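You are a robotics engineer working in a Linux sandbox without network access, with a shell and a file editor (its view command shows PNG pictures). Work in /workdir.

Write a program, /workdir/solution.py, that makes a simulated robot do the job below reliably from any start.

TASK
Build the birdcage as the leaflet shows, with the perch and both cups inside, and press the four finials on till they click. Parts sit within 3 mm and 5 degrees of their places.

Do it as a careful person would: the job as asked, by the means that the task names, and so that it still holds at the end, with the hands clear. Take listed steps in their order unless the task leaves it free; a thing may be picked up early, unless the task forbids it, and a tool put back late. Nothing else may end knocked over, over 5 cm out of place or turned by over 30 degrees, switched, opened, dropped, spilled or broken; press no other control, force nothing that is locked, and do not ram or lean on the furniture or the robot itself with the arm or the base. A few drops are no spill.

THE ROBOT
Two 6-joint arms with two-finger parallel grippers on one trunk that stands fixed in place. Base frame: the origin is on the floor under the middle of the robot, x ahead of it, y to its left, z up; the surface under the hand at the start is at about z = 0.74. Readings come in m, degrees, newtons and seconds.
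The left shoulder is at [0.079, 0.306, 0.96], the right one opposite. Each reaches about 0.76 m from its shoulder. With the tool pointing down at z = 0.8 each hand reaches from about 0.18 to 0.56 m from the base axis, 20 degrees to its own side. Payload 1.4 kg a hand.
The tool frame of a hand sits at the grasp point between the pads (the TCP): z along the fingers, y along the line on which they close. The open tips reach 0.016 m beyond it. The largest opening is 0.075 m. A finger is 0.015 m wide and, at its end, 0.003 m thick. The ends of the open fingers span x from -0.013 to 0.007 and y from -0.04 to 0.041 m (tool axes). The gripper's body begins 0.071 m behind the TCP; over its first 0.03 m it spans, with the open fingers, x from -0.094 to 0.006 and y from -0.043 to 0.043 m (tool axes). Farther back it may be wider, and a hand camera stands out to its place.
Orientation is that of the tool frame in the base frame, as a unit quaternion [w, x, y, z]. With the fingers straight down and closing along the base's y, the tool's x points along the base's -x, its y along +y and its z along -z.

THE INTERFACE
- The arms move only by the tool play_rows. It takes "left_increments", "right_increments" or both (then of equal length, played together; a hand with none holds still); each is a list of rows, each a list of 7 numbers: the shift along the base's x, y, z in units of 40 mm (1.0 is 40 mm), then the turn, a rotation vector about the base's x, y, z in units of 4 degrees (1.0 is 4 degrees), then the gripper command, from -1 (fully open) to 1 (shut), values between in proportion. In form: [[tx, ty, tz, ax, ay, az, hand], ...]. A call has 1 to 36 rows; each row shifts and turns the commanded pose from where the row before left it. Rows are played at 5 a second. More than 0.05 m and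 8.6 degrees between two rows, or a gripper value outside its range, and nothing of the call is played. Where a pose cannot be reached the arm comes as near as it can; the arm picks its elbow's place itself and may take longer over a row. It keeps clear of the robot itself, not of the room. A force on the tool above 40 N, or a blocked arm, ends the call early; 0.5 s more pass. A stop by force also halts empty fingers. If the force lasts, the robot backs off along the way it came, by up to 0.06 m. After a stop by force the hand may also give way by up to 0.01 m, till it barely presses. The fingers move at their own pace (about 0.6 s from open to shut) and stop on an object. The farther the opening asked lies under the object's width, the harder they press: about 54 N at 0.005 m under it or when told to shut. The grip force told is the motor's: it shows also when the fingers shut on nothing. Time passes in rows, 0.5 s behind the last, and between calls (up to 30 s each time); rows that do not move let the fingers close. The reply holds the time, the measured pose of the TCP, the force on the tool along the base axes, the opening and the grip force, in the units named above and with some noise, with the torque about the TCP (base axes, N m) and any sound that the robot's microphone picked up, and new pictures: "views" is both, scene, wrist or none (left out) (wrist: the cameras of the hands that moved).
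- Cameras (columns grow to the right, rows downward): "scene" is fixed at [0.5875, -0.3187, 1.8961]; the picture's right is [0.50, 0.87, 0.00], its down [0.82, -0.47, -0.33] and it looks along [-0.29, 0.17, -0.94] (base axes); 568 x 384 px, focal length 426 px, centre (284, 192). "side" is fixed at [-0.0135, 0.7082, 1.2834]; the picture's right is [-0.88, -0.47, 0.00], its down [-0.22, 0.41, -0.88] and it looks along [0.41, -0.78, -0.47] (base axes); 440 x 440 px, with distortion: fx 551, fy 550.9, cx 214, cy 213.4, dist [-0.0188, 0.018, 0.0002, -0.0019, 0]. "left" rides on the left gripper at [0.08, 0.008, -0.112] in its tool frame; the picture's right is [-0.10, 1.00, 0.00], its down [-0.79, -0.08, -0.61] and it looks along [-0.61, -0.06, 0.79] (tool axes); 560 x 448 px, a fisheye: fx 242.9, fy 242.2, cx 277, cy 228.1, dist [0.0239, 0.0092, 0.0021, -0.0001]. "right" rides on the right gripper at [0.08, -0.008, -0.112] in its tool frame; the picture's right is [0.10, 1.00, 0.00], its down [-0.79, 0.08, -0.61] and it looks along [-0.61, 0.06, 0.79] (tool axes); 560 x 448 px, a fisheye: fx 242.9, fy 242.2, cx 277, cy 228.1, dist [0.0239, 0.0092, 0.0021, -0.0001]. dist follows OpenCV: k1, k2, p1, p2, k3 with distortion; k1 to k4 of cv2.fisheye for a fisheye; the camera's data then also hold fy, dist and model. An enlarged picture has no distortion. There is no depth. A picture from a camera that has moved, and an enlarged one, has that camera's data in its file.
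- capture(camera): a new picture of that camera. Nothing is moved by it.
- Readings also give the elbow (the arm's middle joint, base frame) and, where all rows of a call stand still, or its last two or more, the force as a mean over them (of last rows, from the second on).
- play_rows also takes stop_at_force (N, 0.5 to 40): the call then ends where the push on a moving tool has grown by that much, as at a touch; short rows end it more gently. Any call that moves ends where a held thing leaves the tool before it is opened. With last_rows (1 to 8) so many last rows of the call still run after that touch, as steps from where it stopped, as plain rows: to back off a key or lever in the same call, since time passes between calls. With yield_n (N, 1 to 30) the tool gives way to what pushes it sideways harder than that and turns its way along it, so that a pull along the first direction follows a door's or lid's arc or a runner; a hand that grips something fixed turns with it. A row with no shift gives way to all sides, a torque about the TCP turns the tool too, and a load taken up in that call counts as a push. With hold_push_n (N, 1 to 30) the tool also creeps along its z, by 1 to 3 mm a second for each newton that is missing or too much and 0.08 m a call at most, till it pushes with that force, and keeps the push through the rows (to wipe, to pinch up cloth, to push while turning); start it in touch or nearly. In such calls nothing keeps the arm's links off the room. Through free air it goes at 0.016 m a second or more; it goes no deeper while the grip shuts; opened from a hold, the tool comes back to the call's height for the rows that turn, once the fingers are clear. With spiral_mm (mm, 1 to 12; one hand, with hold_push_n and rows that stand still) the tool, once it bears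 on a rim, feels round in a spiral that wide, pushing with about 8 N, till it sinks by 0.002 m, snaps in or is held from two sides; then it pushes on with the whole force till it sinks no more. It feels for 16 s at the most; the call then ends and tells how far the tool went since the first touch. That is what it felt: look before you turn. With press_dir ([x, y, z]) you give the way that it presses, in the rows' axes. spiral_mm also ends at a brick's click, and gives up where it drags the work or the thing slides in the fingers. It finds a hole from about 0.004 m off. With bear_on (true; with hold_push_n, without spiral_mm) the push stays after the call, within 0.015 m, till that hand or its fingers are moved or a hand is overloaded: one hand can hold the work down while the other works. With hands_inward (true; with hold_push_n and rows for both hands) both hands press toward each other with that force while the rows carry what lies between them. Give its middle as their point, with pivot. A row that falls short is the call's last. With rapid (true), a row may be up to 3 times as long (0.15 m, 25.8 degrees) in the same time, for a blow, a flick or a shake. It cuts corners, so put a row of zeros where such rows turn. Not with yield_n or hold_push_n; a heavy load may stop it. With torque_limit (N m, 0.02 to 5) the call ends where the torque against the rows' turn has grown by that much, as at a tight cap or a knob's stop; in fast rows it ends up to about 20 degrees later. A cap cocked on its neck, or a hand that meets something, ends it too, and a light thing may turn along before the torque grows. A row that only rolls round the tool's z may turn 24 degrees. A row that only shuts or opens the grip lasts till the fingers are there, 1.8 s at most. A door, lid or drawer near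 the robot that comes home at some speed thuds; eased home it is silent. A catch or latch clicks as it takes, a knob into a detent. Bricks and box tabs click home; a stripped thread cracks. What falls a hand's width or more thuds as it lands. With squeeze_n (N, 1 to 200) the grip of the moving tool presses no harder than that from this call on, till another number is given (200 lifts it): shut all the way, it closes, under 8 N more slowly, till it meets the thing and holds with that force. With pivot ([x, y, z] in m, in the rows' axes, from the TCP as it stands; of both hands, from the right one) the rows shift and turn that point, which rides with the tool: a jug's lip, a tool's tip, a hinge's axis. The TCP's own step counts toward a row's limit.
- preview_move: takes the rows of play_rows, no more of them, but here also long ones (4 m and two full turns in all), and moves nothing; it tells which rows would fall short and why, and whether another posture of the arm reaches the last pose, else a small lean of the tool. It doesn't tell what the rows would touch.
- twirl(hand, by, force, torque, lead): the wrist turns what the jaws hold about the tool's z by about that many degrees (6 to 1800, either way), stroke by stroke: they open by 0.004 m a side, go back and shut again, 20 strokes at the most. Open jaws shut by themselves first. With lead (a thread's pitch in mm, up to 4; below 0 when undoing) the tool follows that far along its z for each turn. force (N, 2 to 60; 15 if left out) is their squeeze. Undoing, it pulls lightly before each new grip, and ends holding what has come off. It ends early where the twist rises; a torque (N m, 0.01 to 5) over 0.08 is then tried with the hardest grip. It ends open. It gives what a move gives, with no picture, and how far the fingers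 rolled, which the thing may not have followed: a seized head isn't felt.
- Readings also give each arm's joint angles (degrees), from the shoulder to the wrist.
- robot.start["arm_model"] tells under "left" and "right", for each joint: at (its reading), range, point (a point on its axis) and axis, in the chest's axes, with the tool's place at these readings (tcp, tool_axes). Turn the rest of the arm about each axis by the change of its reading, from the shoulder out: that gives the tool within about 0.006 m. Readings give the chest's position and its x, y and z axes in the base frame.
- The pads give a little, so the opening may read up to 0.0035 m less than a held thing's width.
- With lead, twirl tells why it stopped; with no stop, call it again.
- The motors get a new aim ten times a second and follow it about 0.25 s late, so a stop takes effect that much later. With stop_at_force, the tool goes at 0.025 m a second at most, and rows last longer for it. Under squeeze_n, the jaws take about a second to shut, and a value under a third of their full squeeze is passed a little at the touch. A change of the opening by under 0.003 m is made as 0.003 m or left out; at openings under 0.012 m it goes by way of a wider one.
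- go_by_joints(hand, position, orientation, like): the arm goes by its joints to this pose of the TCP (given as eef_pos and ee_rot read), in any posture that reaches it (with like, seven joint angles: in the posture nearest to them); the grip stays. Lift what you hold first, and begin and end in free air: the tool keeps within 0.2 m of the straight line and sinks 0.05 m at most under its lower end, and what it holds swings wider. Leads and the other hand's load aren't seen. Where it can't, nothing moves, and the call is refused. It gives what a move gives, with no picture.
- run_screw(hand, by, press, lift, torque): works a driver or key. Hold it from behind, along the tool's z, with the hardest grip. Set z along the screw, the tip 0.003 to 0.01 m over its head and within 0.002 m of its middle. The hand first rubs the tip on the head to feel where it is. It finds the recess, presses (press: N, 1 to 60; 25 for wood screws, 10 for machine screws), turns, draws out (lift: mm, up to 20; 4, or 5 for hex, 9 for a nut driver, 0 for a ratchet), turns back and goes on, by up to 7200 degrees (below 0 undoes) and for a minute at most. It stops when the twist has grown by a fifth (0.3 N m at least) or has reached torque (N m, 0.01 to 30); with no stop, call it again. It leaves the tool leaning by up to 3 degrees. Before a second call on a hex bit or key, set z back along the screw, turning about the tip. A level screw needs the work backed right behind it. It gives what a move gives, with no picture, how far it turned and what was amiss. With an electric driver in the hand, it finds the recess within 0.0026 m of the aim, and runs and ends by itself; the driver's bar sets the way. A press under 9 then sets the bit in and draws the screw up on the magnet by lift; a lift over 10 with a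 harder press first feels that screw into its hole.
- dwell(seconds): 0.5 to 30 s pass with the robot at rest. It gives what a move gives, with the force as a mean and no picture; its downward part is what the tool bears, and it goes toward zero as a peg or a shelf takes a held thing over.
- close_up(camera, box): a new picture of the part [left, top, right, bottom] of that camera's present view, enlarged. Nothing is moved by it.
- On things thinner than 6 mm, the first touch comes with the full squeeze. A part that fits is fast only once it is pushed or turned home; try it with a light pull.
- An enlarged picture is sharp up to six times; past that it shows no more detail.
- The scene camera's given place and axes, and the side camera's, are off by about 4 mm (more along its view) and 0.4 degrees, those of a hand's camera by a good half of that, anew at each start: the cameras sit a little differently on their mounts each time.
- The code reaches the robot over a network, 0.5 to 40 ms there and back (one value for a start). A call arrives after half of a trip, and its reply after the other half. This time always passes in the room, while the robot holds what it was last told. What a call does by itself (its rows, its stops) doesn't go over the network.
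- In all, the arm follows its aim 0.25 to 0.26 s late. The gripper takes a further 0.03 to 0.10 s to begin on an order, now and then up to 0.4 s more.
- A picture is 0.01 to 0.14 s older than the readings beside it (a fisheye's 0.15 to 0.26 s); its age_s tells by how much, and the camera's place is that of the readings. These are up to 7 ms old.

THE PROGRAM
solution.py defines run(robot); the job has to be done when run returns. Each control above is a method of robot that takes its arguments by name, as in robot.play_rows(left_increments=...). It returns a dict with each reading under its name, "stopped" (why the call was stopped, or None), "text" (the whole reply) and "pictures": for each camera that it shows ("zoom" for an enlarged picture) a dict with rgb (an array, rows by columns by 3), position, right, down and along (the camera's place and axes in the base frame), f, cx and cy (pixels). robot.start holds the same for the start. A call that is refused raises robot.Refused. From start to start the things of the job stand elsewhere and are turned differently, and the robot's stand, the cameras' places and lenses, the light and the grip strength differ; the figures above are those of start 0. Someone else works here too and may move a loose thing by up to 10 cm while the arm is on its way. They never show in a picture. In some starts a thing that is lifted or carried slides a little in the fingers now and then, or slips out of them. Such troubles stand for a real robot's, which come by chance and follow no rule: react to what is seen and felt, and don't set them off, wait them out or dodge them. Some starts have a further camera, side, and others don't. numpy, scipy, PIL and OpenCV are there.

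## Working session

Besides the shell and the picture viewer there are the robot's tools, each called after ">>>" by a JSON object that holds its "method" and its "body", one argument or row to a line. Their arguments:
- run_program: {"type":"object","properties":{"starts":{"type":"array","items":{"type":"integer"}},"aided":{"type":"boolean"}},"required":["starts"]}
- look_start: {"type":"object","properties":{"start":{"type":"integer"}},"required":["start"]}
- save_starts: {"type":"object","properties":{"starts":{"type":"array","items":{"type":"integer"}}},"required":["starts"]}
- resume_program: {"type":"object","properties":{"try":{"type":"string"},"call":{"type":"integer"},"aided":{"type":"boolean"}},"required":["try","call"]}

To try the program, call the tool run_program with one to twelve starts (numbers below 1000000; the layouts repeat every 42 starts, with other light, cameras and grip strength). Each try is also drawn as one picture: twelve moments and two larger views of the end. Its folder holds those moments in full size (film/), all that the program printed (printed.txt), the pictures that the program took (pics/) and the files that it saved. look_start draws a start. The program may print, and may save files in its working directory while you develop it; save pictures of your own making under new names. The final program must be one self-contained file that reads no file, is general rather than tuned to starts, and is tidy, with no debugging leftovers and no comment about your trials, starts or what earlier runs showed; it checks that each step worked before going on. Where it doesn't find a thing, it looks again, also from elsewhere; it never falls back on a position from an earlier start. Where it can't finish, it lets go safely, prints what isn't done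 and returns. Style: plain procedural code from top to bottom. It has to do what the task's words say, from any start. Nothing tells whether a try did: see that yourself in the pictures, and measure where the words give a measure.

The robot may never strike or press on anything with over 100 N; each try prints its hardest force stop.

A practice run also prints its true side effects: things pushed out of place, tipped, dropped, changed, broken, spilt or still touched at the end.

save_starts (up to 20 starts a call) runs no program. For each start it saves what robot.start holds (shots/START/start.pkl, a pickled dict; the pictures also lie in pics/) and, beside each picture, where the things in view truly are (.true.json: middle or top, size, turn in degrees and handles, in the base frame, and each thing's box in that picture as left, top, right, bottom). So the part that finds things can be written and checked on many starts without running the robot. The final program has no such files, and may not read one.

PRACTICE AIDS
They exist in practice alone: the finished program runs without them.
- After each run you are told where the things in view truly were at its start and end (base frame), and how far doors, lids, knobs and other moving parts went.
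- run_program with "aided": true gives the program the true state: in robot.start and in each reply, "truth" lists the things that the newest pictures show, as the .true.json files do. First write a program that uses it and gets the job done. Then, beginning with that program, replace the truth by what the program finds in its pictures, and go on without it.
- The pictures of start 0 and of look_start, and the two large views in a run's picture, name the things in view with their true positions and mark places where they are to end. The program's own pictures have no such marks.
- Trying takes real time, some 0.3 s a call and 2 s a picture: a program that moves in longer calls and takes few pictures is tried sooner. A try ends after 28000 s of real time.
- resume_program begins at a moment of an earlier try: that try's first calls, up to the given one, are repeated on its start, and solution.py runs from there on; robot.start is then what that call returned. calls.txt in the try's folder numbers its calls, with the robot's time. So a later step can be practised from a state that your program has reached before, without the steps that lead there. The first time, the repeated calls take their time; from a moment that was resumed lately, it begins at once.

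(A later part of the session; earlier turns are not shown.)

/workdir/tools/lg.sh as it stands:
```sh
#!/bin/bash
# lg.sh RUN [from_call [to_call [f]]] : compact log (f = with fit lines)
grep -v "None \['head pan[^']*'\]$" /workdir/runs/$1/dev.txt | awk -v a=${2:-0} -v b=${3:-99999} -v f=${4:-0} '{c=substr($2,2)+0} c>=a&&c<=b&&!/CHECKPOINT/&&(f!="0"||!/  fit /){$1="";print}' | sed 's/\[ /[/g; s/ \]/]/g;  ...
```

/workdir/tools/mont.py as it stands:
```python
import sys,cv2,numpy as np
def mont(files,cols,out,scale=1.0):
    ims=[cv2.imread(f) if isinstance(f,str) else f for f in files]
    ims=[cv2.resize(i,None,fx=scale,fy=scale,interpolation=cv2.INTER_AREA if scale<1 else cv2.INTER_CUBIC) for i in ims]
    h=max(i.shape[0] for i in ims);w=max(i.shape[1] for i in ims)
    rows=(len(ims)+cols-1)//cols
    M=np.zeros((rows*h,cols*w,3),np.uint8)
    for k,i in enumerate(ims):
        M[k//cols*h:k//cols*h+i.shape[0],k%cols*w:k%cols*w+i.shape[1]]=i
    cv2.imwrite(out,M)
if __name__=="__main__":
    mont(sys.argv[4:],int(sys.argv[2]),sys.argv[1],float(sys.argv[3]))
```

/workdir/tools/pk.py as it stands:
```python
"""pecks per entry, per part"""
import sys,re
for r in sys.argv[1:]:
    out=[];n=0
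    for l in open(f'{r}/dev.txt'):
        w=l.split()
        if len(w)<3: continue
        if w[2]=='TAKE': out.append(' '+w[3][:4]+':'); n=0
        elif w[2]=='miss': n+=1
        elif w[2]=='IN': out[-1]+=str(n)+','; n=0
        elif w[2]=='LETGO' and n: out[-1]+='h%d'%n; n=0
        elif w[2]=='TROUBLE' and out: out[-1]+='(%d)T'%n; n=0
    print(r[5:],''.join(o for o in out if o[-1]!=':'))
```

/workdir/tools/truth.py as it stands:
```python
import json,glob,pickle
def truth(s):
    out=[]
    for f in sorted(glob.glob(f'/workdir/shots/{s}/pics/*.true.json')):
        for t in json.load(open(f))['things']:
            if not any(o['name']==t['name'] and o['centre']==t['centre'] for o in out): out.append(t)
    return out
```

```bash
cd /workdir; grep "TAKE\|TROUBLE\|SLID\|SITS" runs/022_start99/dev.txt | cut -c1-150 | tail -42
```

```text
 643.7 #501 SLID long panel [-4.5 -4.4  0.4] [-1.   1.2 -0.7]
 666.2 #530 SLID long panel [ 3.2  1.8 -1. ] [ 0.2 -0.1  0.9]
 671.7 #536 SLID long panel [ 2.   2.3 -0.4] [ 0.5 -0.4  0.4]
 687.9 #548 SLID long panel [-4.2  4.5  2.7] [ 3.6  0.9 -1.6]
 696.8 #556 SLID long panel [-1.8  8.9  2.3] [ 4.5  0.7 -0.6]
 705.6 #564 SLID long panel [0.1 8.3 1.1] [ 4.3 -0.1 -0.4]
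 714.6 #572 SLID long panel [-0.2 11.1  0.7] [5.  0.1 0.3]
 719.0 #574 TROUBLE the long panel does not go home
 741.9 #597 SLID long panel [ 3.   0.  -1.5] [ 0.2 -0.8  0.9]
 763.5 #623 SLID long panel [-3.5 -1.2  1.5] [-0.4  0.3 -0.5]
 787.8 #644 SLID long panel [ 0.8 11.1  3.2] [ 5.   0.7 -0.7]
 819.3 #670 TROUBLE the long panel does not go home
 837.8 #679 TROUBLE the long panel is not where it was
 846.9 #688 TAKE long panel left 2.90 [ -6.  18. 119.  -1.   4.  -6.]>[-27.  12. 119.  24. -35.  55.] to [368.  79. 764.]/-90
 854.4 #692 TROUBLE the long panel is not where it was
 859.7 #701 TAKE long panel left 2.45 [-5. 33. 88. 39.  2. -6.]>[-36.  21. 102.  44. -12.  52.] to [368.  79. 764.]/-90
 867.1 #705 TROUBLE the long panel is not where it was
 872.2 #714 TAKE short panel 1 left 3.32 [  2.  18. 120.  -2.  -1.  -0.]>[-64.  16. 113.  26.  36. -59.] to [303. -11. 764.]/-0
 897.0 #730 SLID short panel 1 [-4.  -0.3 -1.5] [ 0.5 -0.2 -1.7]
 928.9 #767 SLID short panel 1 [-3.4  1.4  2.1] [0.5 2.2 0.7]
 978.0 #809 SITS short panel 1
 978.0 #809 TAKE long panel left 1.82 [ -6.  18. 120.  -2.   4.  -6.]>[-26.  13. 118.  24. -35.  55.] to [369.  79. 764.]/-90
 989.0 #814 TROUBLE the long panel is not where it was
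 994.3 #823 TAKE long panel left 1.36 [-5. 34. 87. 40.  2. -6.]>[-36.  21. 102.  44. -12.  51.] to [369.  79. 764.]/-90
1001.6 #827 TROUBLE the long panel is not where it was
1006.9 #836 TAKE long panel left 1.12 [ -6.  15. 135. -29.   5.  -5.]>[-21.  12. 126.  10. -50.  55.] to [369.  79. 764.]/-90
1014.1 #840 TROUBLE the long panel is not where it was
1019.2 #849 TAKE long panel left 1.09 [ -6.  18. 119.  -1.   4.  -6.]>[-26.  13. 118.  24. -35.  55.] to [369.  79. 764.]/-90
1026.5 #853 TROUBLE the long panel is not where it was
1031.8 #862 TAKE long panel left 1.09 [ -6.  18. 119.  -2.   4.  -6.]>[-26.  13. 118.  24. -35.  55.] to [369.  79. 764.]/-90
1039.2 #866 TROUBLE the long panel is not where it was
1044.6 #875 TAKE long panel left 1.09 [ -5.  18. 119.  -2.   4.  -6.]>[-26.  13. 118.  24. -35.  55.] to [369.  79. 764.]/-90
1051.9 #879 TROUBLE the long panel is not where it was
1057.2 #888 TAKE long panel left 1.09 [ -6.  18. 120.  -2.   4.  -6.]>[-26.  13. 118.  24. -35.  55.] to [369.  79. 764.]/-90
1096.0 #919 SLID long panel [ 4.3  2.6 -2.2] [ 0.7 -1.2  0.8]
1108.3 #932 SLID long panel [-6.3 -3.1  0.2] [-0.7  1.4 -1.4]
1114.4 #938 SLID long panel [ 3.   3.2 -0.1] [ 1.  -0.9  0.5]
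1127.7 #952 SLID long panel [-6.3 -4.4 -0.4] [-0.7  1.4 -1.2]
1133.8 #958 SLID long panel [ 3.4  3.2 -0.2] [ 0.7 -0.7  0.7]
1169.8 #994 TROUBLE the long panel does not go in
1169.8 #994 TROUBLE the long panel does not go in
1178.3 #998 SLID long panel [ 7.1 -7.8 -5. ] [-3.6 -7.7 -1.6]
```

```bash
cd /workdir; W=150 tools/lg.sh 022_start98 264 380 f | head -120
```

```text
#264 fit 216 locate<see_cage ['floor'] x1 share .56 n 635 [.9 1.5 0] [-0 .1 .2]
#264 fit 217 locate<see_cage ['floor'] x1 share .55 n 636 [1.1 1.6 -.1] [0 .1 .2]
#264 fit 218 locate<see_cage ['floor'] x1 share .56 n 636 [1.1 1.3 .2] [-.1 .4 .3]
#264 fit 219 locate<see_cage ['floor'] x1 share .55 n 636 [.9 1.3 .3] [-.1 .4 .2]
#264 fit 220 seen<check_seat ['post'] x1 share .65 n 163 [-.2 -.4 1.1] [-.3 .4 .5]
#264 SITS post 1
#264 TAKE post 2 left 2.22 [-15 37 86 73 38 -108]>[-46 58 49 44 -27 37] to [413 -159 764]/91
#266 fit 221 locate<see ['post'] x1 share .75 n 776 [-1.5 4.2 1.4] [.2 .2 .1]
#268 fit 222 locate<see ['post'] x1 share .65 n 185 [.3 .7 -.5] [0 .1 .4]
#271 held .0191 [0 -.9 -2.4]
#274 fit 223 locate<see_cage ['floor'] x1 share .73 n 561 [.5 -.1 .8] [0 -.3 -.1]
#274 fit 224 seen<see_load ['post'] x1 share .54 n 192 [-.1 -.5 -.1] [-.1 .1 0]
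#274 fit 225 seen<<genexpr> ['post'] x1 share .53 n 199 [-.9 -10.9 2.6] [-5.5 .6 -.2]
#274 fit 226 seen<<genexpr> ['post'] x1 share .50 n 219 [-1.1 -17.4 2.3] [-8.8 .6 0]
#274 fit 227 seen<<genexpr> ['post'] x1 share .50 n 224 [-1.1 -13.6 1.4] [-6.3 .5 -.1]
#277 fit 228 locate<see_cage ['floor'] x2 share .66 n 596 [-.4 .2 .8] [0 -.1 -.2]
#277 fit 229 seen<see_load ['post'] x2 share .49 n 262 [-.3 -1.9 -.1] [-.7 .2 0]
#277 fit 230 seen<<genexpr> ['post'] x2 share .47 n 258 [-.3 -10.8 2.9] [-6 .1 -.1]
#277 fit 231 seen<<genexpr> ['post'] x2 share .48 n 253 [-.3 -4.6 3.5] [-1.8 .2 -.1]
#277 fit 232 seen<<genexpr> ['post'] x2 share .51 n 259 [-.4 -11.9 5.6] [-6.1 .1 -.1]
#277 miss [-.24 -1.23 0] [-.2 -1.2 6.2] [-.6 .5 .4] F [1.9 -1.6 -.2]
#281 fit 233 locate<see_cage ['floor'] x2 share .64 n 572 [-1.6 -.5 -.3] [0 -0 .1]
#281 fit 234 seen<see_load ['post'] x2 share .50 n 245 [-.3 -1.6 0] [-.5 .2 -0]
#281 fit 235 seen<<genexpr> ['post'] x2 share .47 n 261 [-.3 -8.8 4.8] [-5 .1 -.1]
#281 fit 236 seen<<genexpr> ['post'] x2 share .53 n 245 [-.4 -2.2 6] [-.4 .2 -.3]
#281 fit 237 seen<<genexpr> ['post'] x2 share .51 n 240 [-.3 -10.4 7.2] [-5 .1 -.1]
#281 miss [1.63 -.47 0] [1.6 -1 -.6] [-.2 .2 -.1] F [2.1 -1.2 7.6]
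#286 fit 238 locate<see_cage ['floor'] x2 share .61 n 587 [.2 .5 -.7] [0 -.1 0]
#286 fit 239 seen<see_load ['post'] x2 share .51 n 248 [-.3 -1.2 -.1] [-.3 .2 0]
#286 fit 240 seen<<genexpr> ['post'] x2 share .48 n 265 [-.3 -9.1 4.2] [-5.2 .2 -.1]
#286 fit 241 seen<<genexpr> ['post'] x2 share .53 n 246 [-.4 -2.8 5.1] [-.6 .2 -.1]
#286 fit 242 seen<<genexpr> ['post'] x2 share .54 n 242 [-.4 -10 7.4] [-4.9 .2 -.1]
#286 miss [.19 1.23 0] [.2 .6 -.7] [-.1 .3 -.1] F [3.8 -1.3 8.5]
#292 fit 243 locate<see_cage ['floor'] x2 share .62 n 576 [-.1 0 -.3] [0 -0 -0]
#292 fit 244 seen<see_load ['post'] x2 share .53 n 244 [-.6 -.8 .1] [-.2 .3 0]
#292 fit 245 seen<<genexpr> ['post'] x2 share .46 n 264 [-.5 -8.3 4.3] [-5.2 .2 0]
#292 fit 246 seen<<genexpr> ['post'] x2 share .54 n 245 [-.6 -.9 6] [.4 .3 -.1]
#292 fit 247 seen<<genexpr> ['post'] x2 share .53 n 245 [-.5 -8.5 5.5] [-4.4 .2 -0]
#292 miss [-.15 -1.13 0] [-.2 -1.6 -.6] [-.4 .3 .2] F [-1.7 1.6 6.4]
#297 fit 248 locate<see_cage ['floor'] x2 share .62 n 582 [0 -.2 .1] [0 -0 -.1]
#297 fit 249 seen<see_load ['post'] x2 share .52 n 243 [-.6 -.5 .1] [-.1 .3 -0]
#297 fit 250 seen<<genexpr> ['post'] x2 share .45 n 263 [-.5 -8.2 3.9] [-4.6 .2 -.1]
#297 fit 251 seen<<genexpr> ['post'] x2 share .52 n 248 [-.6 -.6 6.1] [.3 .3 -0]
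#297 fit 252 seen<<genexpr> ['post'] x2 share .51 n 225 [-.5 -3.4 1] [-1.2 .2 .1]
#297 miss [-.76 .41 0] [-.8 .1 -.4] [-.6 .2 0] F [1.7 -.1 7.8]
#302 fit 253 locate<see_cage ['floor'] x2 share .65 n 566 [.4 -.2 .1] [-0 -0 -.1]
#302 fit 254 seen<see_load ['post'] x2 share .49 n 263 [-.6 -.8 .3] [-.2 .3 -0]
#302 fit 255 seen<<genexpr> ['post'] x2 share .45 n 263 [-.5 -7.6 4.4] [-4.5 .2 -.1]
#302 fit 256 seen<<genexpr> ['post'] x2 share .54 n 248 [-.6 -.9 5.8] [0 .3 -.2]
#302 fit 257 seen<<genexpr> ['post'] x2 share .52 n 243 [-.6 -9.4 6.7] [-4.7 .2 -.1]
#302 miss [-1.45 .79 0] [-1.5 .8 -0] [-.6 .2 .1] F [1.9 -.7 7.7]
#307 fit 258 locate<see_cage ['floor'] x2 share .63 n 584 [.3 .1 .2] [-0 0 0]
#307 fit 259 seen<see_load ['post'] x2 share .52 n 247 [-.5 0 -.3] [.2 .3 0]
#307 fit 260 seen<<genexpr> ['post'] x2 share .46 n 264 [-.5 -7.4 4.6] [-4.3 .2 -.1]
#307 fit 261 seen<<genexpr> ['post'] x2 share .54 n 249 [-.6 -.7 5.8] [.3 .3 -.1]
#307 fit 262 seen<<genexpr> ['post'] x2 share .54 n 239 [-.5 -8.4 7.6] [-4.1 .2 -0]
#307 miss [.11 1.62 -0] [.1 .9 -.8] [0 .2 0] F [1.1 .1 7.9]
#312 fit 263 locate<see_cage ['floor'] x2 share .64 n 579 [-.1 -.1 0] [0 -0 -0]
#312 fit 264 seen<see_load ['post'] x2 share .52 n 247 [-.5 -.2 -.1] [0 .3 -0]
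#312 fit 265 seen<<genexpr> ['post'] x2 share .46 n 262 [-.5 -7.5 4.5] [-4.1 .2 -.2]
#312 fit 266 seen<<genexpr> ['post'] x2 share .54 n 244 [-.6 -.8 5.8] [.2 .3 -.1]
#312 fit 267 seen<<genexpr> ['post'] x2 share .54 n 246 [-.5 -8 5.8] [-4.2 .2 -.1]
#312 miss [-.13 -.13 0] [-.1 -.6 -.5] [-.6 .3 .2] F [2.1 -.7 7.9]
#318 fit 268 locate<see_cage ['floor'] x2 share .65 n 581 [-.3 .3 -.1] [0 -0 0]
#318 fit 269 seen<see_load ['post'] x2 share .52 n 247 [-.5 -0 .2] [.1 .3 -0]
#318 fit 270 seen<<genexpr> ['post'] x2 share .46 n 264 [-.5 -8 4] [-4.9 .2 -.1]
#318 fit 271 seen<<genexpr> ['post'] x2 share .55 n 244 [-.6 -.3 5.8] [.5 .3 -.1]
#318 fit 272 seen<<genexpr> ['post'] x2 share .52 n 240 [-.4 -7.2 6.2] [-3.7 .2 -0]
#318 miss [.39 -1.27 0] [.4 -1.6 -.4] [-.7 .1 .1] F [3.2 -2.2 8.8]
#324 fit 273 locate<see_cage ['floor'] x2 share .59 n 573 [0 -.3 -.1] [0 -0 -0]
#324 fit 274 locate<see_cage ['floor'] x2 share .60 n 575 [.1 -.3 -.2] [0 -.1 -0]
#324 fit 275 locate<see_cage ['floor'] x2 share .60 n 575 [.1 -.2 -.1] [.1 -.1 -0]
#324 fit 276 locate<see_cage ['floor'] x2 share .60 n 575 [.1 -.3 -.2] [0 -.1 -0]
#324 fit 277 seen<see_load ['post'] x2 share .45 n 264 [-.5 -.5 .9] [-.1 .3 -0]
#324 fit 278 seen<<genexpr> ['post'] x2 share .45 n 264 [-.4 -7.1 3.9] [-4.1 .2 -0]
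#324 fit 279 seen<<genexpr> ['post'] x2 share .55 n 245 [-.6 .2 5.8] [.6 .3 -.1]
#324 fit 280 seen<<genexpr> ['post'] x2 share .52 n 245 [-.5 -8.5 6.4] [-4.4 .2 0]
#324 miss [-1.12 -.57 0] [-1.1 -.3 .3] [-.7 .2 .2] F [-1.2 2.5 7.2]
#328 fit 281 locate<see_cage ['floor'] x2 share .63 n 587 [0 -.6 .2] [-0 -0 -.1]
#328 fit 282 seen<see_load ['post'] x2 share .53 n 249 [-.5 .8 -.2] [.4 .3 0]
#328 fit 283 seen<<genexpr> ['post'] x2 share .46 n 265 [-.4 -6.9 3.9] [-4.4 .2 .2]
#328 fit 284 seen<<genexpr> ['post'] x2 share .56 n 248 [-.5 .2 5.7] [.6 .3 -0]
#328 fit 285 seen<<genexpr> ['post'] x2 share .58 n 219 [-.6 .5 .1] [.8 .2 -0]
#328 miss [-.18 2.36 0] [-.2 1.8 -.6] [-0 .2 .2] F [4.2 -2.3 9.7]
#334 fit 286 locate<see_cage ['floor'] x2 share .64 n 567 [0 .6 .1] [0 -0 0]
#334 fit 287 seen<see_load ['post'] x2 share .52 n 247 [-.5 .3 .3] [.2 .2 -0]
#334 fit 288 seen<<genexpr> ['post'] x2 share .45 n 265 [-.3 -6.8 4] [-4.3 .1 0]
#334 fit 289 seen<<genexpr> ['post'] x2 share .55 n 244 [-.5 .1 5.5] [.4 .2 -.1]
#334 fit 290 seen<<genexpr> ['post'] x2 share .50 n 241 [-.4 -8.5 6.4] [-4.3 .1 .1]
#334 miss [-.47 -.85 0] [-.5 -1.1 -.3] [-.5 .2 .4] F [3.2 -2.1 7.4]
#340 fit 291 locate<see_cage ['floor'] x2 share .62 n 566 [-.3 -0 -.4] [0 -0 0]
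#340 fit 292 seen<see_load ['post'] x2 share .43 n 262 [-.4 -2 .9] [-.8 .2 .1]
#340 fit 293 seen<<genexpr> ['post'] x2 share .45 n 264 [-.3 -4.9 4] [-2.7 .1 .2]
#340 fit 294 seen<<genexpr> ['post'] x2 share .50 n 244 [-.5 -1.1 4.1] [-.2 .2 -0]
#340 fit 295 seen<<genexpr> ['post'] x2 share .54 n 223 [-.6 .4 1.1] [.7 .2 -0]
#340 miss [-2.12 -2.41 -0] [-2.1 -2 .5] [-1.7 .4 .3] F [3.9 -2 9.8]
#344 TROUBLE the post 2 does not go in
#348 fit 296 locate<see_cage ['floor'] x1 share .67 n 561 [-0 -.9 1.3] [-.1 0 -.2]
#348 fit 297 seen<see_load ['post'] x1 share .62 n 194 [-.2 2.8 -.8] [1.3 0 0]
#351 fit 298 locate<see_cage ['floor'] x2 share .66 n 591 [2.3 .3 .8] [-.1 -.3 .3]
#351 fit 299 seen<see_load ['post'] x2 share .45 n 253 [.1 -.7 .8] [-.2 -.1 0]
#351 fit 300 seen<<genexpr> ['post'] x2 share .45 n 256 [-.4 -7.2 3] [-3.8 .1 .1]
#351 fit 301 seen<<genexpr> ['post'] x2 share .52 n 270 [-.5 .1 5.1] [.2 .2 -.4]
#351 fit 302 seen<<genexpr> ['post'] x2 share .48 n 252 [-.6 -10.6 3.7] [-5.5 .1 -.1]
#351 miss [-1.29 -4.32 0] [-1.3 -4.3 7.2] [-1.3 .1 -.2] F [8.3 -6.4 -.9]
#357 fit 303 locate<see_cage ['floor'] x2 share .59 n 566 [-1.6 2 -.2] [0 0 .6]
#357 fit 304 locate<see_cage ['floor'] x2 share .62 n 566 [-1.4 1.5 -1.2] [.1 -0 .3]
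#357 fit 305 seen<see_load ['post'] x2 share .50 n 248 [-.3 1.3 .1] [.6 .2 -0]
#357 fit 306 seen<<genexpr> ['post'] x2 share .45 n 264 [-.3 -5.9 4.4] [-3.6 .1 .1]
#357 fit 307 seen<<genexpr> ['post'] x2 share .54 n 245 [-.4 1.1 6] [1.1 .1 -0]
#357 fit 308 seen<<genexpr> ['post'] x2 share .56 n 218 [-.4 -.6 -0] [.1 .1 .2]
#357 miss [.14 -.9 0] [.1 -2.1 -1.4] [0 .5 -.4] F [1.2 -1.7 7.7]
#362 fit 309 locate<see_cage ['floor'] x2 share .62 n 577 [.2 -.7 -.4] [0 0 -.2]
#362 fit 310 seen<see_load ['post'] x2 share .51 n 246 [-.3 .9 .3] [.5 .2 -0]
#362 fit 311 seen<<genexpr> ['post'] x2 share .43 n 262 [-.2 -5.5 3.8] [-3.1 .1 0]
#362 fit 312 seen<<genexpr> ['post'] x2 share .54 n 244 [-.3 .8 5.6] [.8 .1 0]
#362 fit 313 seen<<genexpr> ['post'] x2 share .57 n 220 [-.4 1.5 3] [1.3 .2 -.1]
#362 miss [-.05 -.17 0] [-.1 -.5 -.4] [-.9 .1 .4] F [1.8 -1.7 7.8]
#367 fit 314 locate<see_cage ['floor'] x2 share .62 n 585 [-.5 -.5 .1] [-0 0 -.1]
#367 fit 315 seen<see_load ['post'] x2 share .46 n 264 [-.3 .1 .5] [.2 .1 -0]
```

```bash
cd /workdir; python3 - <<'E'
import cv2,numpy as np
r='runs/022_start98/'
a=[cv2.imread(r+'f%04d.jpg'%n) for n in (238,239,269,271)]
cv2.imwrite('my/a.png',np.vstack([np.hstack([a[1][:,:560],a[1][:,560:]]),np.hstack([a[3][:,:560],a[3][:,560:]])]))
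E
ls runs/022_start98/pics | sed -n '150,175p' | tr '\n' ' '; cat tools/dev.py
```

```text
167_left.png 169_left.json 169_left.png 178_left.json 178_left.png 186_left.json 186_left.png 190_right.json 190_right.png 191_zoom.json 191_zoom.png 193_right.json 193_right.png 194_zoom.json 194_zoom.png 200_right.json 200_right.png 202_right.json 202_right.png 203_zoom.json 203_zoom.png 212_right.json 212_right.png 214_right.json 214_right.png 215_zoom.json import glob,sys,pickle,time,json,os
sys.path.insert(0,'/workdir/tools')
for f in sorted(glob.glob('/workdir/src/*.py')): exec(compile(open(f).read(),f,'exec'))
from mont import mont
from truth import truth
np.set_printoptions(precision=4,suppress=True,linewidth=200)
def draw(cam,bodies,others=(),scale=1,im=None,col=(255,0,255),meas=False):
    if im is None: im=cv2.resize(cam['rgb'][...,::-1].copy(),None,fx=scale,fy=scale,interpolation=cv2.INTER_CUBIC)
    e=expected_edges(cam,list(bodies),list(others)+cam.get('screens',[]),np.eye(6))
    if not len(e['pixels']): return im
    o,c=measure(cam,e,2)
    for p,oo,cc in zip(e['pixels'],o,c):
        k=col if not meas else ((0,255,0) if abs(oo)<.9 and cc>.4 else (0,0,255))
        x,y=((p+.5)*scale-.5).round().astype(int); im[max(y,0):y+1+(scale>1),max(x,0):x+1+(scale>1)]=k
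    return im
_IDX={}
def refit(run,n):
    """inputs of fit number n of a run: cams,bodies,twists,others,wide,result"""
    run='/workdir/runs/'+run
    if run not in _IDX:
        _IDX[run]=(pickle.load(open(run+'/fits.pkl','rb')),{int(cv2.imread(f)[::4,::4].sum()):f for f in glob.glob(run+'/pics/*.png')})
    F,I=_IDX[run]; c,*rest=F[n]
    return ([dict(x,rgb=cv2.imread(I[x['sum']])[...,::-1].copy(),maps={}) for x in c],*rest)
```

View /workdir/my/a.png

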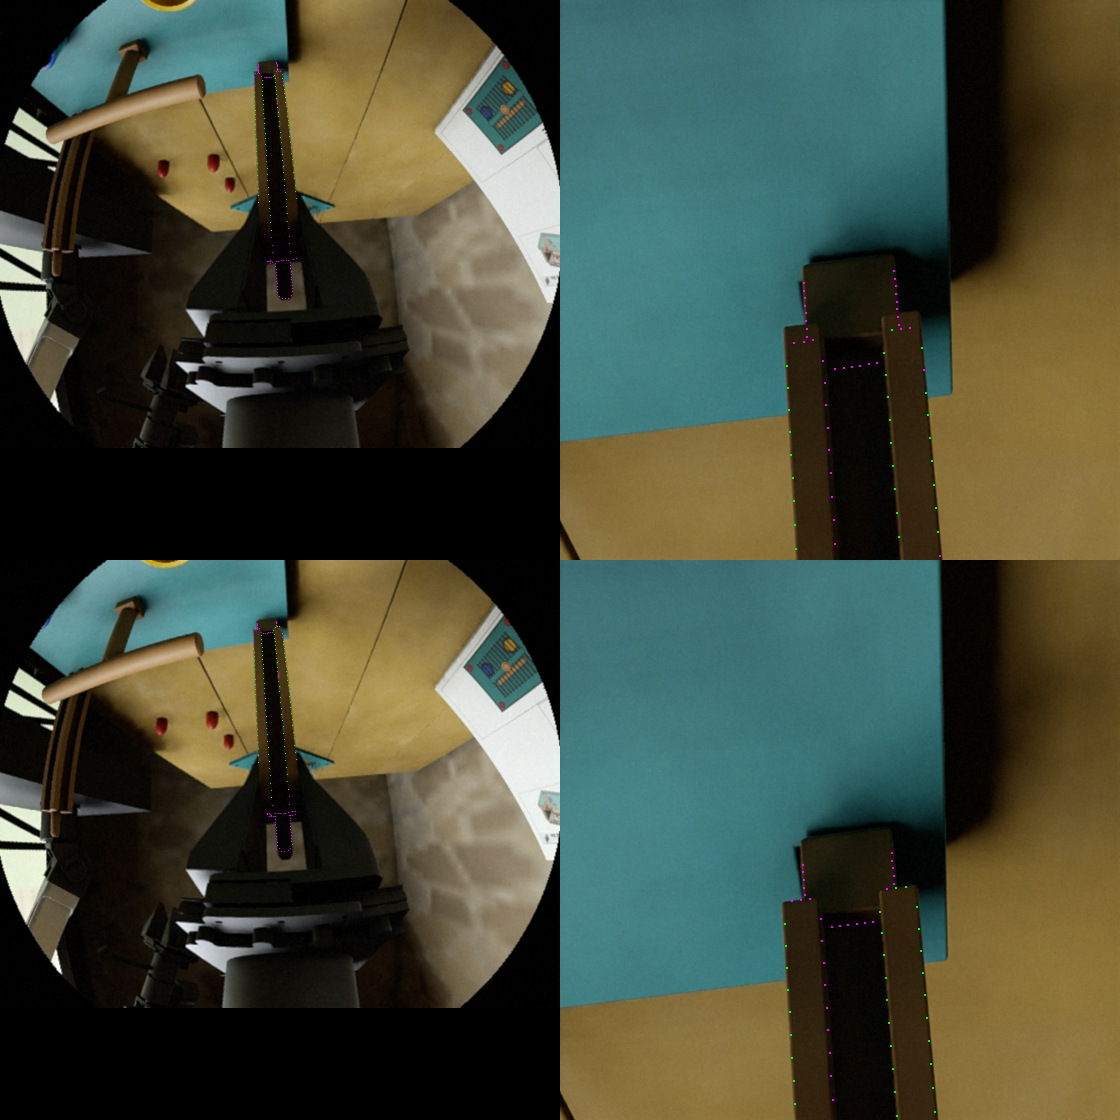

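```bash
cd /workdir; python3 tools/pk.py runs/017* runs/019* runs/022* 2>&1 | cut -c1-220; W=150 tools/lg.sh 022_start99 440 680 | grep -v "^#[0-9]* CHECK" | head -90
```

```text
017_start11  floo:(0)T seed:1, wate:(17)T(17)T(17)T(17)T wate:2, perc:1, post:1, post:3, post:2, post:1, long:2,1, shor:2,1,(4)T1,1,(4)T1,1,(4)T1,1,(4)T shor:1,1, shor:2,1, door:1,1, roof:(0)T roof:1, fini:1, fini:1, fin
017_start20  fini:(0)T seed:3, wate:(0)T wate:1,(0)T wate:1, perc:1, post:1, post:2, post:1, post:1, long:1,1, shor:1,1, shor:1,1,h3 door:1,1, roof:10,(4)T(0)T(0)T1,(4)T roof:(6)T(1)T(5)T(0)T
017_start3  seed:(0)T seed:1, wate:(0)T wate:(0)T wate:(0)T wate:(0)T wate:(0)T wate:(0)T wate:(0)T(0)T
017_start4  floo:(0)T seed:1, wate:1, perc:1, post:2, post:3, post:3, post:1, long:1,1, shor:1,1, shor:1,1, door:1,1, roof:11,2,(4)T6,(4)T6,h3 fini:1, fini:1, fini:1, fini:1,
019_start2  seed:1, wate:1, perc:1, post:1, post:2, post:1, post:1, long:2,2,h1 shor:2,2,h1 shor:2,2,h1 door:2,2,h1 roof:2,2,2,2,h1 fini:1, fini:1, fini:1, fini:1,
019_start20  floo:(0)T seed:1, wate:1, perc:2, post:1, post:1, post:2, post:1, long:2,2,h1 shor:2,2,h1 shor:7,2,h1 door:2,2,h1 roof:2,2,3,2,h1 fini:1, fini:1, fini:1, fini:1,
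019_start3  seed:1, wate:1, perc:1, post:1, post:2, post:4, post:1, long:2,2,h1 shor:2,2,h1 shor:5,2,h1 door:2,2,h1 roof:2,2,3,2,h1 fini:1, fini:1, fini:1, fini:1,
019_start36  seed:1, wate:2, perc:1, post:1, post:1, post:3,(0)T post:1, post:1, long:2,2,h1 shor:2,2,h1 shor:2,2,h1 door:2,2,h1 roof:2,2,2,2,h1 fini:(0)T(0)T(0)T(0)T(0)T(0)T(0)T(0)T
022_start102  seed:4, wate:1, perc:1, post:2, post:1, post:2, post:1, long:2,2,h1 shor:5,2,h1 shor:2,2,h1 door:2,2,h1 roof:2,2,2,2,h1 fini:1, fini:1, fini:1, fini:1,
022_start97  seed:1, wate:1, perc:1, post:1, post:1, post:(0)T post:4, post:1, long:2,2,h1 shor:(3)T6,2,h1 shor:2,2,h1 door:2,2,h1 roof:2,2,3,2,h1 fini:1, fini:1, fini:1, fini:1,
022_start98  seed:1, wate:1, perc:1, post:1, post:(13)T(13)T(12)T(0)T(0)T post:(0)T post:1, post:(0)T post:(0)T post:(0)T post:(0)T post:(0)T post:(0)T post:(0)T(0)T
022_start99  seed:1, wate:1, perc:1, post:1, post:2, post:1, post:1, long:(13)T2,4,(4)T7,2,(4)T(0)T long:(0)T long:(0)T shor:4,3,h4 long:(0)T long:(0)T long:(0)T long:(0)T long:(0)T long:(0)T long:(13)T(0)T
#442 miss [4.93 8.23 -0] ['post 2'] [5 8.1 -9] [-0 -.1 .9] F [2.1 -.5 0]
#449 SLID long panel [-4.7 -2.6 3.7] [-1 1.1 -1]
#449 miss [-6.5 -9.86 0] ['post 2'] [-6.5 -10.4 1.9] [-2.5 1 -1.5] F [3 -.2 5]
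#455 miss [-3.67 4.19 -0] ['post 2'] [-3.7 4.1 -10.3] [.5 .3 -.2] F [1.5 -.4 .5]
#461 SLID long panel [4.2 2.8 -.1] [.4 -.9 .8]
#461 miss [4.28 1.36 -0] ['post 2'] [4.2 1.8 -8.3] [.9 -.7 .1] F [2.6 -.7 1.6]
#468 miss [5.18 2.05 -0] ['post 2'] [4.9 2.1 -8.1] [.6 -.2 .8] F [2.3 -.6 .1]
#475 SLID long panel [-6.7 -5.1 2.2] [-1.3 1.4 -1.1]
#475 miss [-4.75 -9.23 0] ['post 2'] [-4.8 -11.3 2.1] [-2.4 .8 -1.2] F [.8 .8 5.2]
#481 miss [-2.91 4 -0] ['post 2'] [-3 4 -7.7] [.6 0 -.1] F [1.3 -.9 -.6]
#487 SLID long panel [3.6 2.8 -.8] [1 -1.2 .6]
#487 miss [5.1 5.23 -0] ['post 2'] [5.5 5.5 -10.7] [1.3 -1.1 .6] F [1.4 -.4 .4]
#493 miss [5.09 1.99 -0] ['post 2'] [5.4 2.2 -8.7] [.4 -.6 .7] F [.9 -.2 0]
#496 TROUBLE the long panel does not go in
#499 WATCH True [63 -28 146 4 -13 12] eye [206 -229 196]
#501 SLID long panel [-4.5 -4.4 .4] [-1 1.2 -.7]
#506 miss [-.72 2.94 0] ['post 2'] [-.9 3 28] [.2 .6 -.1] F [-1 1.9 -2.1]
#519 miss [-.39 -1.34 -0] ['post 2'] [-.4 -1.3 -6.2] [-.2 -.3 -.2] F [2 -.5 1.1]
#519 IN [-.4 -1.3 -6.2] [-.2 -.3 -.2] F [2 -.5 1.1]
#523 miss [.46 1.03 0] ['post 4'] [.5 1 1.1] [.3 -.7 .1] F [2 -.5 1.1]
#530 SLID long panel [3.2 1.8 -1] [.2 -.1 .9]
#530 miss [2 3.92 -0] ['post 4'] [2 3.9 -7.7] [.4 -.4 1.3] F [.6 -.9 .6]
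#536 SLID long panel [2 2.3 -.4] [.5 -.4 .4]
#536 miss [.98 3.66 -0] ['post 4'] [1 3.7 -6.6] [.9 -.3 .8] F [1.8 -.3 1.3]
#543 miss [1.23 2.01 -0] ['post 4'] [1.2 2 -7.8] [.1 .1 .8] F [1.9 -.6 -.2]
#543 IN [1.2 2 -7.8] [.1 .1 .8] F [1.9 -.6 -.2]
#545 !! play_rows stopped in row 16 (left hand): the force on the tool changed by as much as was asked; the commanded pose now lies on the row's line
#548 SLID long panel [-4.2 4.5 2.7] [3.6 .9 -1.6]
#548 miss [4.06 -.22 0] [4.1 -.2 18.9] [2.3 -.9 -1.9] F [2.4 1.1 8.8]
#552 !! play_rows stopped in row 5 (left hand): the force on the tool changed by as much as was asked; the commanded pose now lies on the row's line,
#556 SLID long panel [-1.8 8.9 2.3] [4.5 .7 -.6]
#556 miss [2.47 .11 0] [2.5 .1 19.9] [2.2 -.4 -1.1] F [-1.5 4.4 10.1]
#560 !! play_rows stopped in row 4 (left hand): the force on the tool changed by as much as was asked; the commanded pose now lies on the row's line,
#564 SLID long panel [.1 8.3 1.1] [4.3 -.1 -.4]
#564 miss [1 4.69 0] [1 4.7 20.9] [3.6 -.3 -.4] F [-1.1 2.3 10.1]
#568 !! play_rows stopped in row 5 (left hand): the force on the tool changed by as much as was asked; the commanded pose now lies on the row's line,
#572 SLID long panel [-.2 11.1 .7] [5 .1 .3]
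#572 miss [1.57 2.56 0] [1.6 2.6 20.6] [2.9 -.1 -.1] F [1.2 3.4 9.7]
#574 TROUBLE the long panel does not go home
#577 WATCH True [68 -6 111 38 -24 32] eye [133 -249 269]
#584 miss [.58 2.04 0] ['post 2'] [.7 2.3 25.1] [.3 -.2 .2] F [-1.7 -.4 -1.8]
#597 SLID long panel [3 0 -1.5] [.2 -.8 .9]
#597 miss [3.33 .58 -0] ['post 2'] [3.1 .9 -9.5] [.7 -.7 1.2] F [.7 0 .7]
#604 miss [-2.96 -8.36 0] ['post 2'] [-2.9 -10.2 1.6] [-1.8 -.4 -1.2] F [.5 1 5.3]
#612 miss [3.06 -9.66 -0] ['post 2'] [3.1 -9.7 -.8] [-3.3 -1.5 -.4] F [1.7 .8 7.8]
#617 miss [.25 12.66 -0] ['post 2'] [.4 12.8 -11.6] [.6 .5 -.2] F [.1 -.4 -.9]
#623 SLID long panel [-3.5 -1.2 1.5] [-.4 .3 -.5]
#623 miss [-5.36 3.9 -0] ['post 2'] [-5.4 4 -4.9] [.5 .6 -.3] F [.9 .1 .4]
#629 miss [.12 .87 -0] ['post 2'] [.2 .9 -7.2] [.6 -.1 .1] F [.6 -.1 .5]
#629 IN [.2 .9 -7.2] [.6 -.1 .1] F [.6 -.1 .5]
#633 miss [-.81 1.96 0] ['post 4'] [-.8 2 3.4] [.6 -.1 .4] F [.6 -.1 .5]
#640 miss [-.55 -.05 -0] ['post 4'] [-.6 -0 -6.5] [.8 -.2 .8] F [-.1 1 1.3]
#640 IN [-.6 -0 -6.5] [.8 -.2 .8] F [-.1 1 1.3]
#644 SLID long panel [.8 11.1 3.2] [5 .7 -.7]
#644 miss [2.76 -.06 0] [2.8 -.1 21.1] [2.5 -0 -1.8] F [-.7 3 10.6]
#648 !! play_rows stopped in row 4 (left hand): the force on the tool changed by as much as was asked; the commanded pose now lies on the row's line,
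#652 miss [2.91 1.5 0] [2.9 1.5 20.6] [.3 -.8 .7] F [-3.6 7.1 12.5]
#656 !! play_rows stopped in row 5 (left hand): the force on the tool changed by as much as was asked; the commanded pose now lies on the row's line,
#661 miss [-.31 -2.74 0] [-.3 -2.7 20.2] [-.3 -.2 -.3] F [-1.2 5.8 17.2]
#665 !! play_rows stopped in row 5 (left hand): the force on the tool changed by as much as was asked; the commanded pose now lies on the row's line,
#668 miss [-.47 -3.06 0] [-.5 -3.1 20.4] [-.6 -.2 .1] F [-1.5 5.1 11.8]
#670 TROUBLE the long panel does not go home
#675 LETGO long panel [1.1 -.3 2.3] [0 -.3 -.2] [-5.5 .3 7.2]
#679 TROUBLE the long panel is not where it was
```

```bash
cd /workdir; W=150 tools/lg.sh 022_start99 335 450 f | awk '/TAKE long/{p=1} p' | head -60
```

```text
#393 TAKE long panel left 3.57 [-5 17 120 -2 3 -5]>[-26 13 118 25 -35 56] to [367 80 764]/-90
#395 fit 299 locate<see ['long panel'] x1 share .74 n 1210 [.3 .7 .2] [.2 -.1 .7]
#397 fit 300 locate<see ['long panel'] x1 share .73 n 203 [-1.2 -0 -.1] [.2 .1 .2]
#400 held .007 [0 .5 -1.8]
#402 WATCH True [63 -28 146 4 -13 12] eye [204 -228 198]
#403 fit 301 locate<see_cage ['floor'] x1 share .62 n 1315 [1.4 3.7 2.1] [.2 .2 -.1]
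#404 fit 302 locate<see_cage ['floor'] x1 share .59 n 786 [-.2 -2 .3] [-.1 .2 .1]
#404 fit 303 locate<see_cage ['floor'] x1 share .58 n 784 [-.3 -2.3 .1] [-.1 .3 .1]
#404 fit 304 locate<see_cage ['floor'] x1 share .58 n 785 [-.3 -2.1 0] [0 .4 0]
#404 fit 305 locate<see_cage ['floor'] x1 share .58 n 784 [-.3 -2.3 0] [-.1 .3 .1]
#404 fit 306 seen<see_load ['long panel'] x2 share .71 n 410 [-.4 -.2 .4] [-.1 -.1 -.4]
#404 fit 307 seen<<genexpr> ['long panel'] x2 share .72 n 410 [-.5 -.2 2.5] [-.1 -0 -.4]
#404 fit 308 seen<<genexpr> ['long panel'] x2 share .71 n 410 [-.4 -.2 10.4] [-0 -.1 -.4]
#404 fit 309 seen<<genexpr> ['long panel'] x2 share .62 n 483 [-1.7 .5 -2.1] [.4 1.1 -.2]
#407 fit 310 locate<see_cage ['floor'] x2 share .64 n 1461 [.6 -2.2 -.3] [-.1 0 0]
#409 fit 311 locate<see_cage ['floor'] x2 share .58 n 904 [-1 1 -.1] [.1 .1 -.1]
#409 fit 312 locate<see_cage ['floor'] x2 share .59 n 904 [-.9 1.3 .1] [.1 0 -.1]
#409 fit 313 locate<see_cage ['floor'] x2 share .57 n 899 [-.9 1.5 .2] [.2 0 -.1]
#409 fit 314 locate<see_cage ['floor'] x2 share .58 n 900 [-.9 1.4 .2] [.1 0 -.1]
#409 fit 315 seen<see_load ['long panel'] x4 share .68 n 514 [-.9 -.1 .4] [-.2 .7 .2]
#409 fit 316 seen<<genexpr> ['long panel'] x4 share .68 n 513 [-.9 -.1 2.5] [-0 .7 .2]
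#409 fit 317 seen<<genexpr> ['long panel'] x4 share .67 n 514 [-.9 -.1 10.5] [-0 .7 .2]
#409 fit 318 seen<<genexpr> ['long panel'] x4 share .47 n 667 [-.9 .6 -2] [-.5 .6 .1]
#409 fit 319 miss<g ['post'] x4 share .75 n 614 [.3 .2 0] [.1 -.1 .9]
#409 miss [-.05 .77 0] ['post 2'] [-.2 .8 28.4] [-.5 .6 .4] F [0 -.6 .9]
#420 fit 320 locate<see_cage ['floor'] x2 share .66 n 1413 [-.1 0 -.1] [-0 0 0]
#422 fit 321 locate<see_cage ['floor'] x2 share .55 n 1009 [-.1 .3 .6] [-0 -.1 -.1]
#422 fit 322 locate<see_cage ['floor'] x2 share .55 n 1009 [-0 .4 .6] [-0 -.1 -.1]
#422 fit 323 locate<see_cage ['floor'] x2 share .55 n 1009 [-0 .4 .6] [-.1 -.2 -.1]
#422 fit 324 locate<see_cage ['floor'] x2 share .55 n 1008 [-0 .4 .7] [-.1 -.1 -.1]
#422 fit 325 seen<see_load ['long panel'] x2 share .74 n 385 [3.3 1.6 -.6] [.6 -.8 .5]
#422 SLID long panel [3.3 1.6 -.6] [.6 -.8 .5]
#422 fit 326 miss<g ['post'] x2 share .82 n 411 [.2 .2 0] [0 0 .9]
#422 miss [2.69 1.36 -0] ['post 2'] [2.8 1.5 -8.1] [.7 -.6 .3] F [1.8 -.2 .8]
#428 fit 327 locate<see_cage ['floor'] x2 share .48 n 1371 [-.1 -.3 0] [-0 0 -0]
#428 fit 328 locate<see_cage ['floor'] x2 share .45 n 1397 [-.5 -1.5 .4] [0 -0 -.2]
#428 fit 329 locate<see_cage ['floor'] x2 share .44 n 1424 [-1.2 -2.8 1.3] [.3 0 -.5]
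#428 fit 330 locate<see_cage ['floor'] x2 share .43 n 1423 [-1.2 -2.9 1.1] [.2 0 -.5]
#430 fit 331 locate<see_cage ['floor'] x2 share .58 n 846 [.4 3.3 .7] [.3 .1 .1]
#430 fit 332 locate<see_cage ['floor'] x2 share .60 n 845 [.3 3.6 .6] [.2 .2 .2]
#430 fit 333 locate<see_cage ['floor'] x2 share .57 n 855 [.3 3.3 .6] [-.1 .1 .2]
#430 fit 334 locate<see_cage ['floor'] x2 share .60 n 844 [.2 3.5 .5] [.1 .2 .2]
#430 fit 335 seen<see_load ['long panel'] x4 share .59 n 621 [-2.9 -1.1 2.4] [-.9 .7 -.5]
#430 fit 336 seen<<genexpr> ['long panel'] x4 share .58 n 618 [-2.9 -1.2 4.4] [-.9 .7 -.5]
#430 fit 337 seen<<genexpr> ['long panel'] x4 share .57 n 624 [-2.9 -1 12.1] [-.6 .6 -.5]
#430 fit 338 seen<<genexpr> ['long panel'] x4 share .53 n 623 [-4.3 -1.4 1] [-1 1.8 -.5]
#430 SLID long panel [-2.9 -1.1 2.4] [-.9 .7 -.5]
#430 fit 339 miss<g ['post'] x4 share .41 n 548 [-.1 -.2 0] [.9 .1 .3]
#430 miss [-2.92 -11.32 0] ['post 2'] [-2.9 -13.6 2.3] [-3.1 .3 -1] F [2.5 1.4 7.1]
#434 fit 340 locate<see_cage ['floor'] x2 share .63 n 1412 [-.1 -.1 0] [-0 0 -0]
#436 fit 341 locate<see_cage ['floor'] x2 share .53 n 1030 [.7 -.9 .1] [-.1 -.1 0]
#436 fit 342 locate<see_cage ['floor'] x2 share .54 n 1029 [.7 -1 0] [-.2 -.2 .1]
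#436 fit 343 locate<see_cage ['floor'] x2 share .54 n 1031 [.7 -1.1 -0] [-.2 -.2 .1]
#436 fit 344 locate<see_cage ['floor'] x2 share .53 n 1031 [.7 -1.1 0] [-.2 -.2 .1]
#436 fit 345 seen<see_load ['long panel'] x2 share .76 n 381 [4.2 3.3 -1.4] [1.3 -1.2 .5]
#436 SLID long panel [4.2 3.3 -1.4] [1.3 -1.2 .5]
#436 fit 346 miss<g ['post'] x2 share .80 n 421 [.2 .2 -.1] [-0 .1 1.1]
#436 miss [3.75 8.36 -0] ['post 2'] [4.1 8.7 -11.4] [1.2 -1 .6] F [3.2 -1.6 1.5]
#440 fit 347 locate<see_cage ['floor'] x2 share .47 n 1423 [-.8 -2.3 .5] [.1 -0 -.4]
#440 fit 348 locate<see_cage ['floor'] x2 share .50 n 1420 [-1.1 -2.4 .9] [.2 0 -.4]
```

```bash
cd /workdir; python3 - <<'E'
import cv2,numpy as np
r='runs/022_start99/'
a=[cv2.imread(r+'f%04d.jpg'%n) for n in (315,325,335)]
print([x.shape for x in a])
a[1]=np.hstack([a[1],np.zeros((560,1120,3),np.uint8)])
im=np.vstack(a); cv2.imwrite('my/a.png',cv2.resize(im,None,fx=.8,fy=.8,interpolation=cv2.INTER_AREA))
E
```

```text
[(560, 2240, 3), (560, 1120, 3), (560, 2240, 3)]
```

View /workdir/my/a.png

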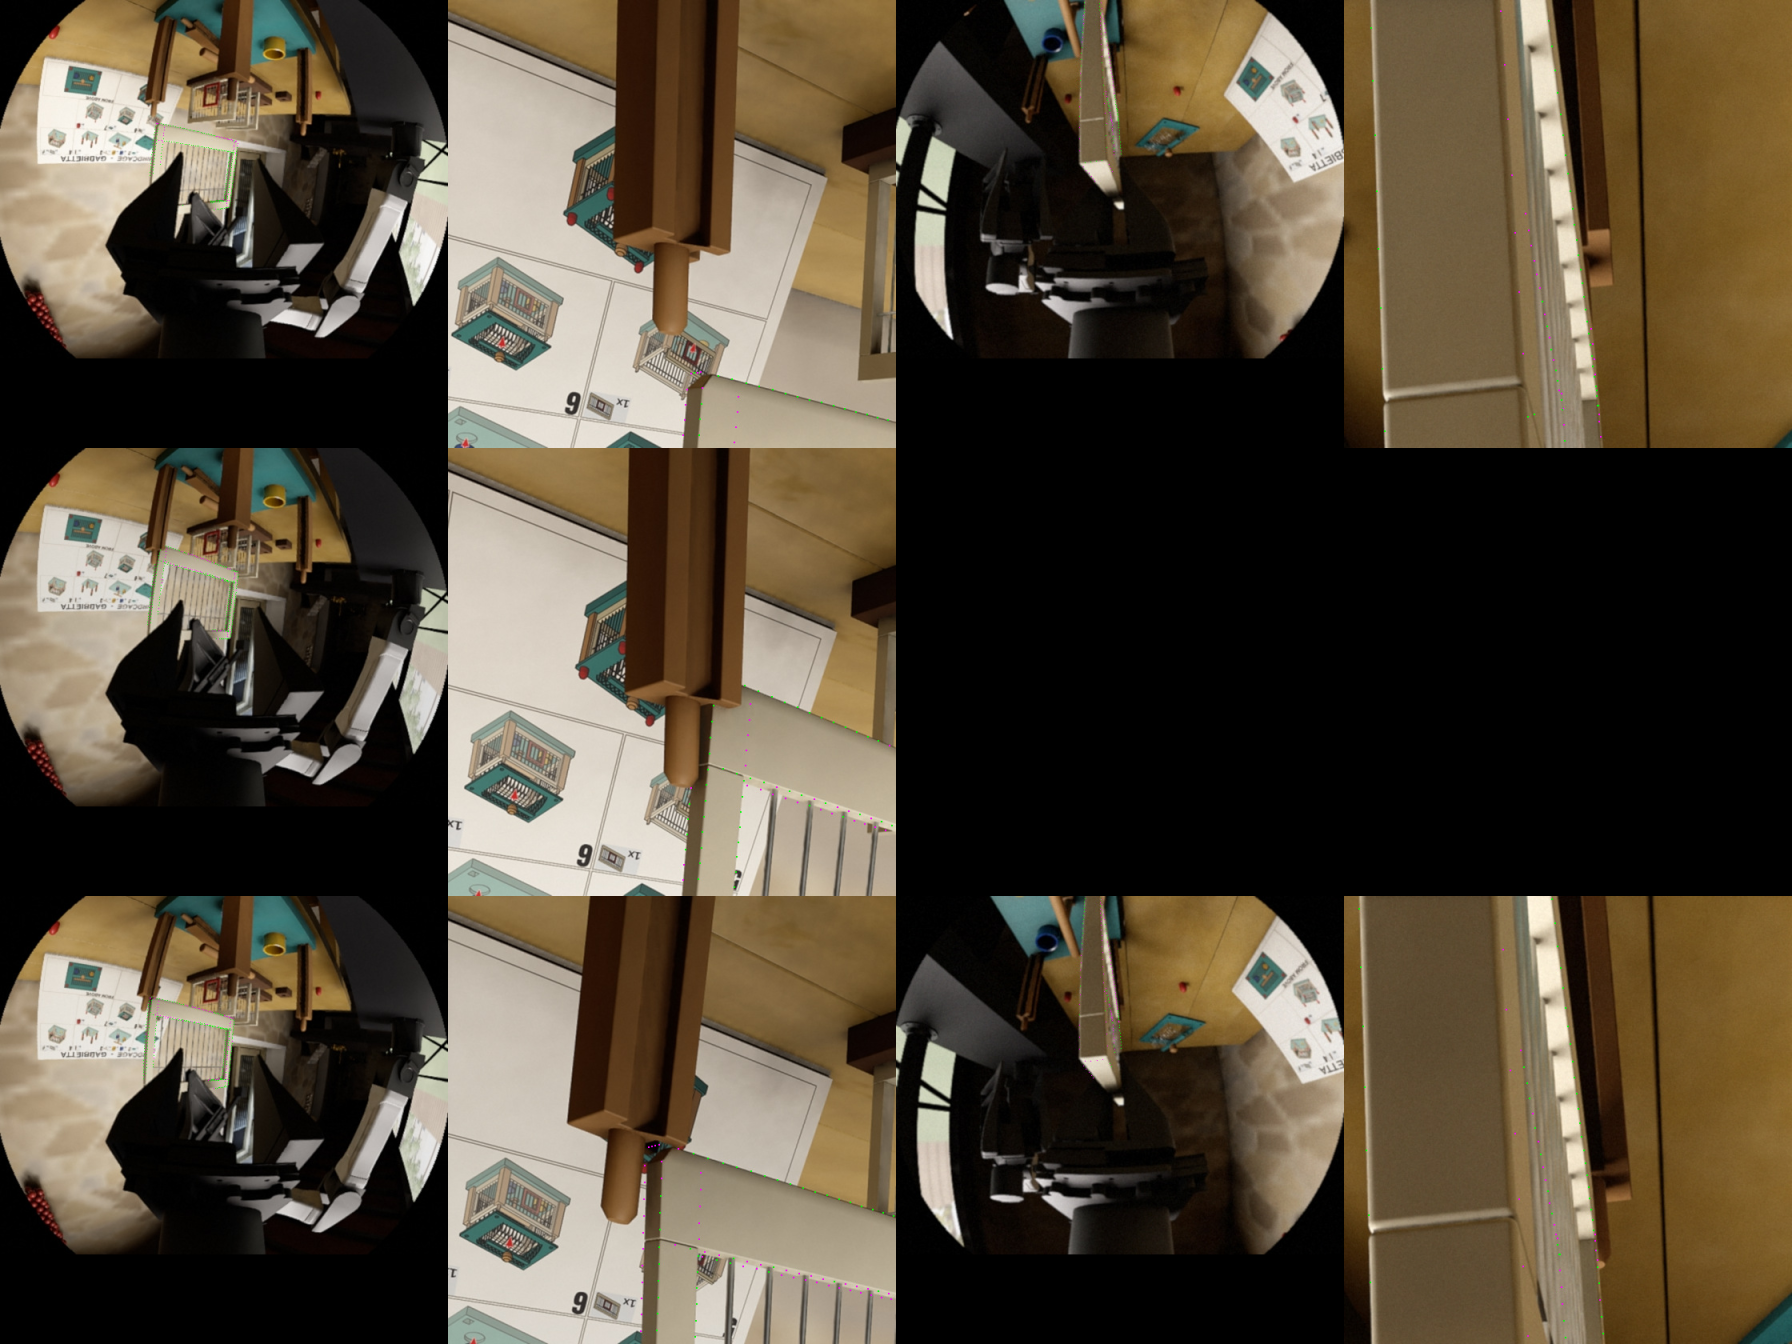

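```bash
cd /workdir; grep "fit.*seen<see_load" runs/022_start99/dev.txt | awk '{n=substr($2,2)+0; if(n>=430&&n<=550) printf "%s:%s ", $2,$4}'; python3 - <<'E'
import cv2,numpy as np,re
r='runs/022_start99/'
L=[l.split() for l in open(r+'dev.txt') if 'seen<see_load' in l and 430<=int(l.split()[1][1:])<=550]
ims=[]
for l in L:
    im=cv2.imread(r+'f%04d.jpg'%int(l[3]))[0:280,100:420].copy(); cv2.putText(im,l[1],(5,270),0,.7,(0,255,255),2); ims.append(im)
ims=ims[:20]+[np.zeros_like(ims[0])]*(20-len(ims))
cv2.imwrite('my/a.png',np.vstack([np.hstack(ims[i:i+5]) for i in range(0,20,5)]))
E
```

```text
#430:335 #436:345 #442:355 #449:365 #455:378 #461:389 #468:396 #475:406 #481:416 #487:426 #493:436 #501:443 #506:446 #519:456 #523:469 #530:482 #536:495 #543:508 #548:514 
```

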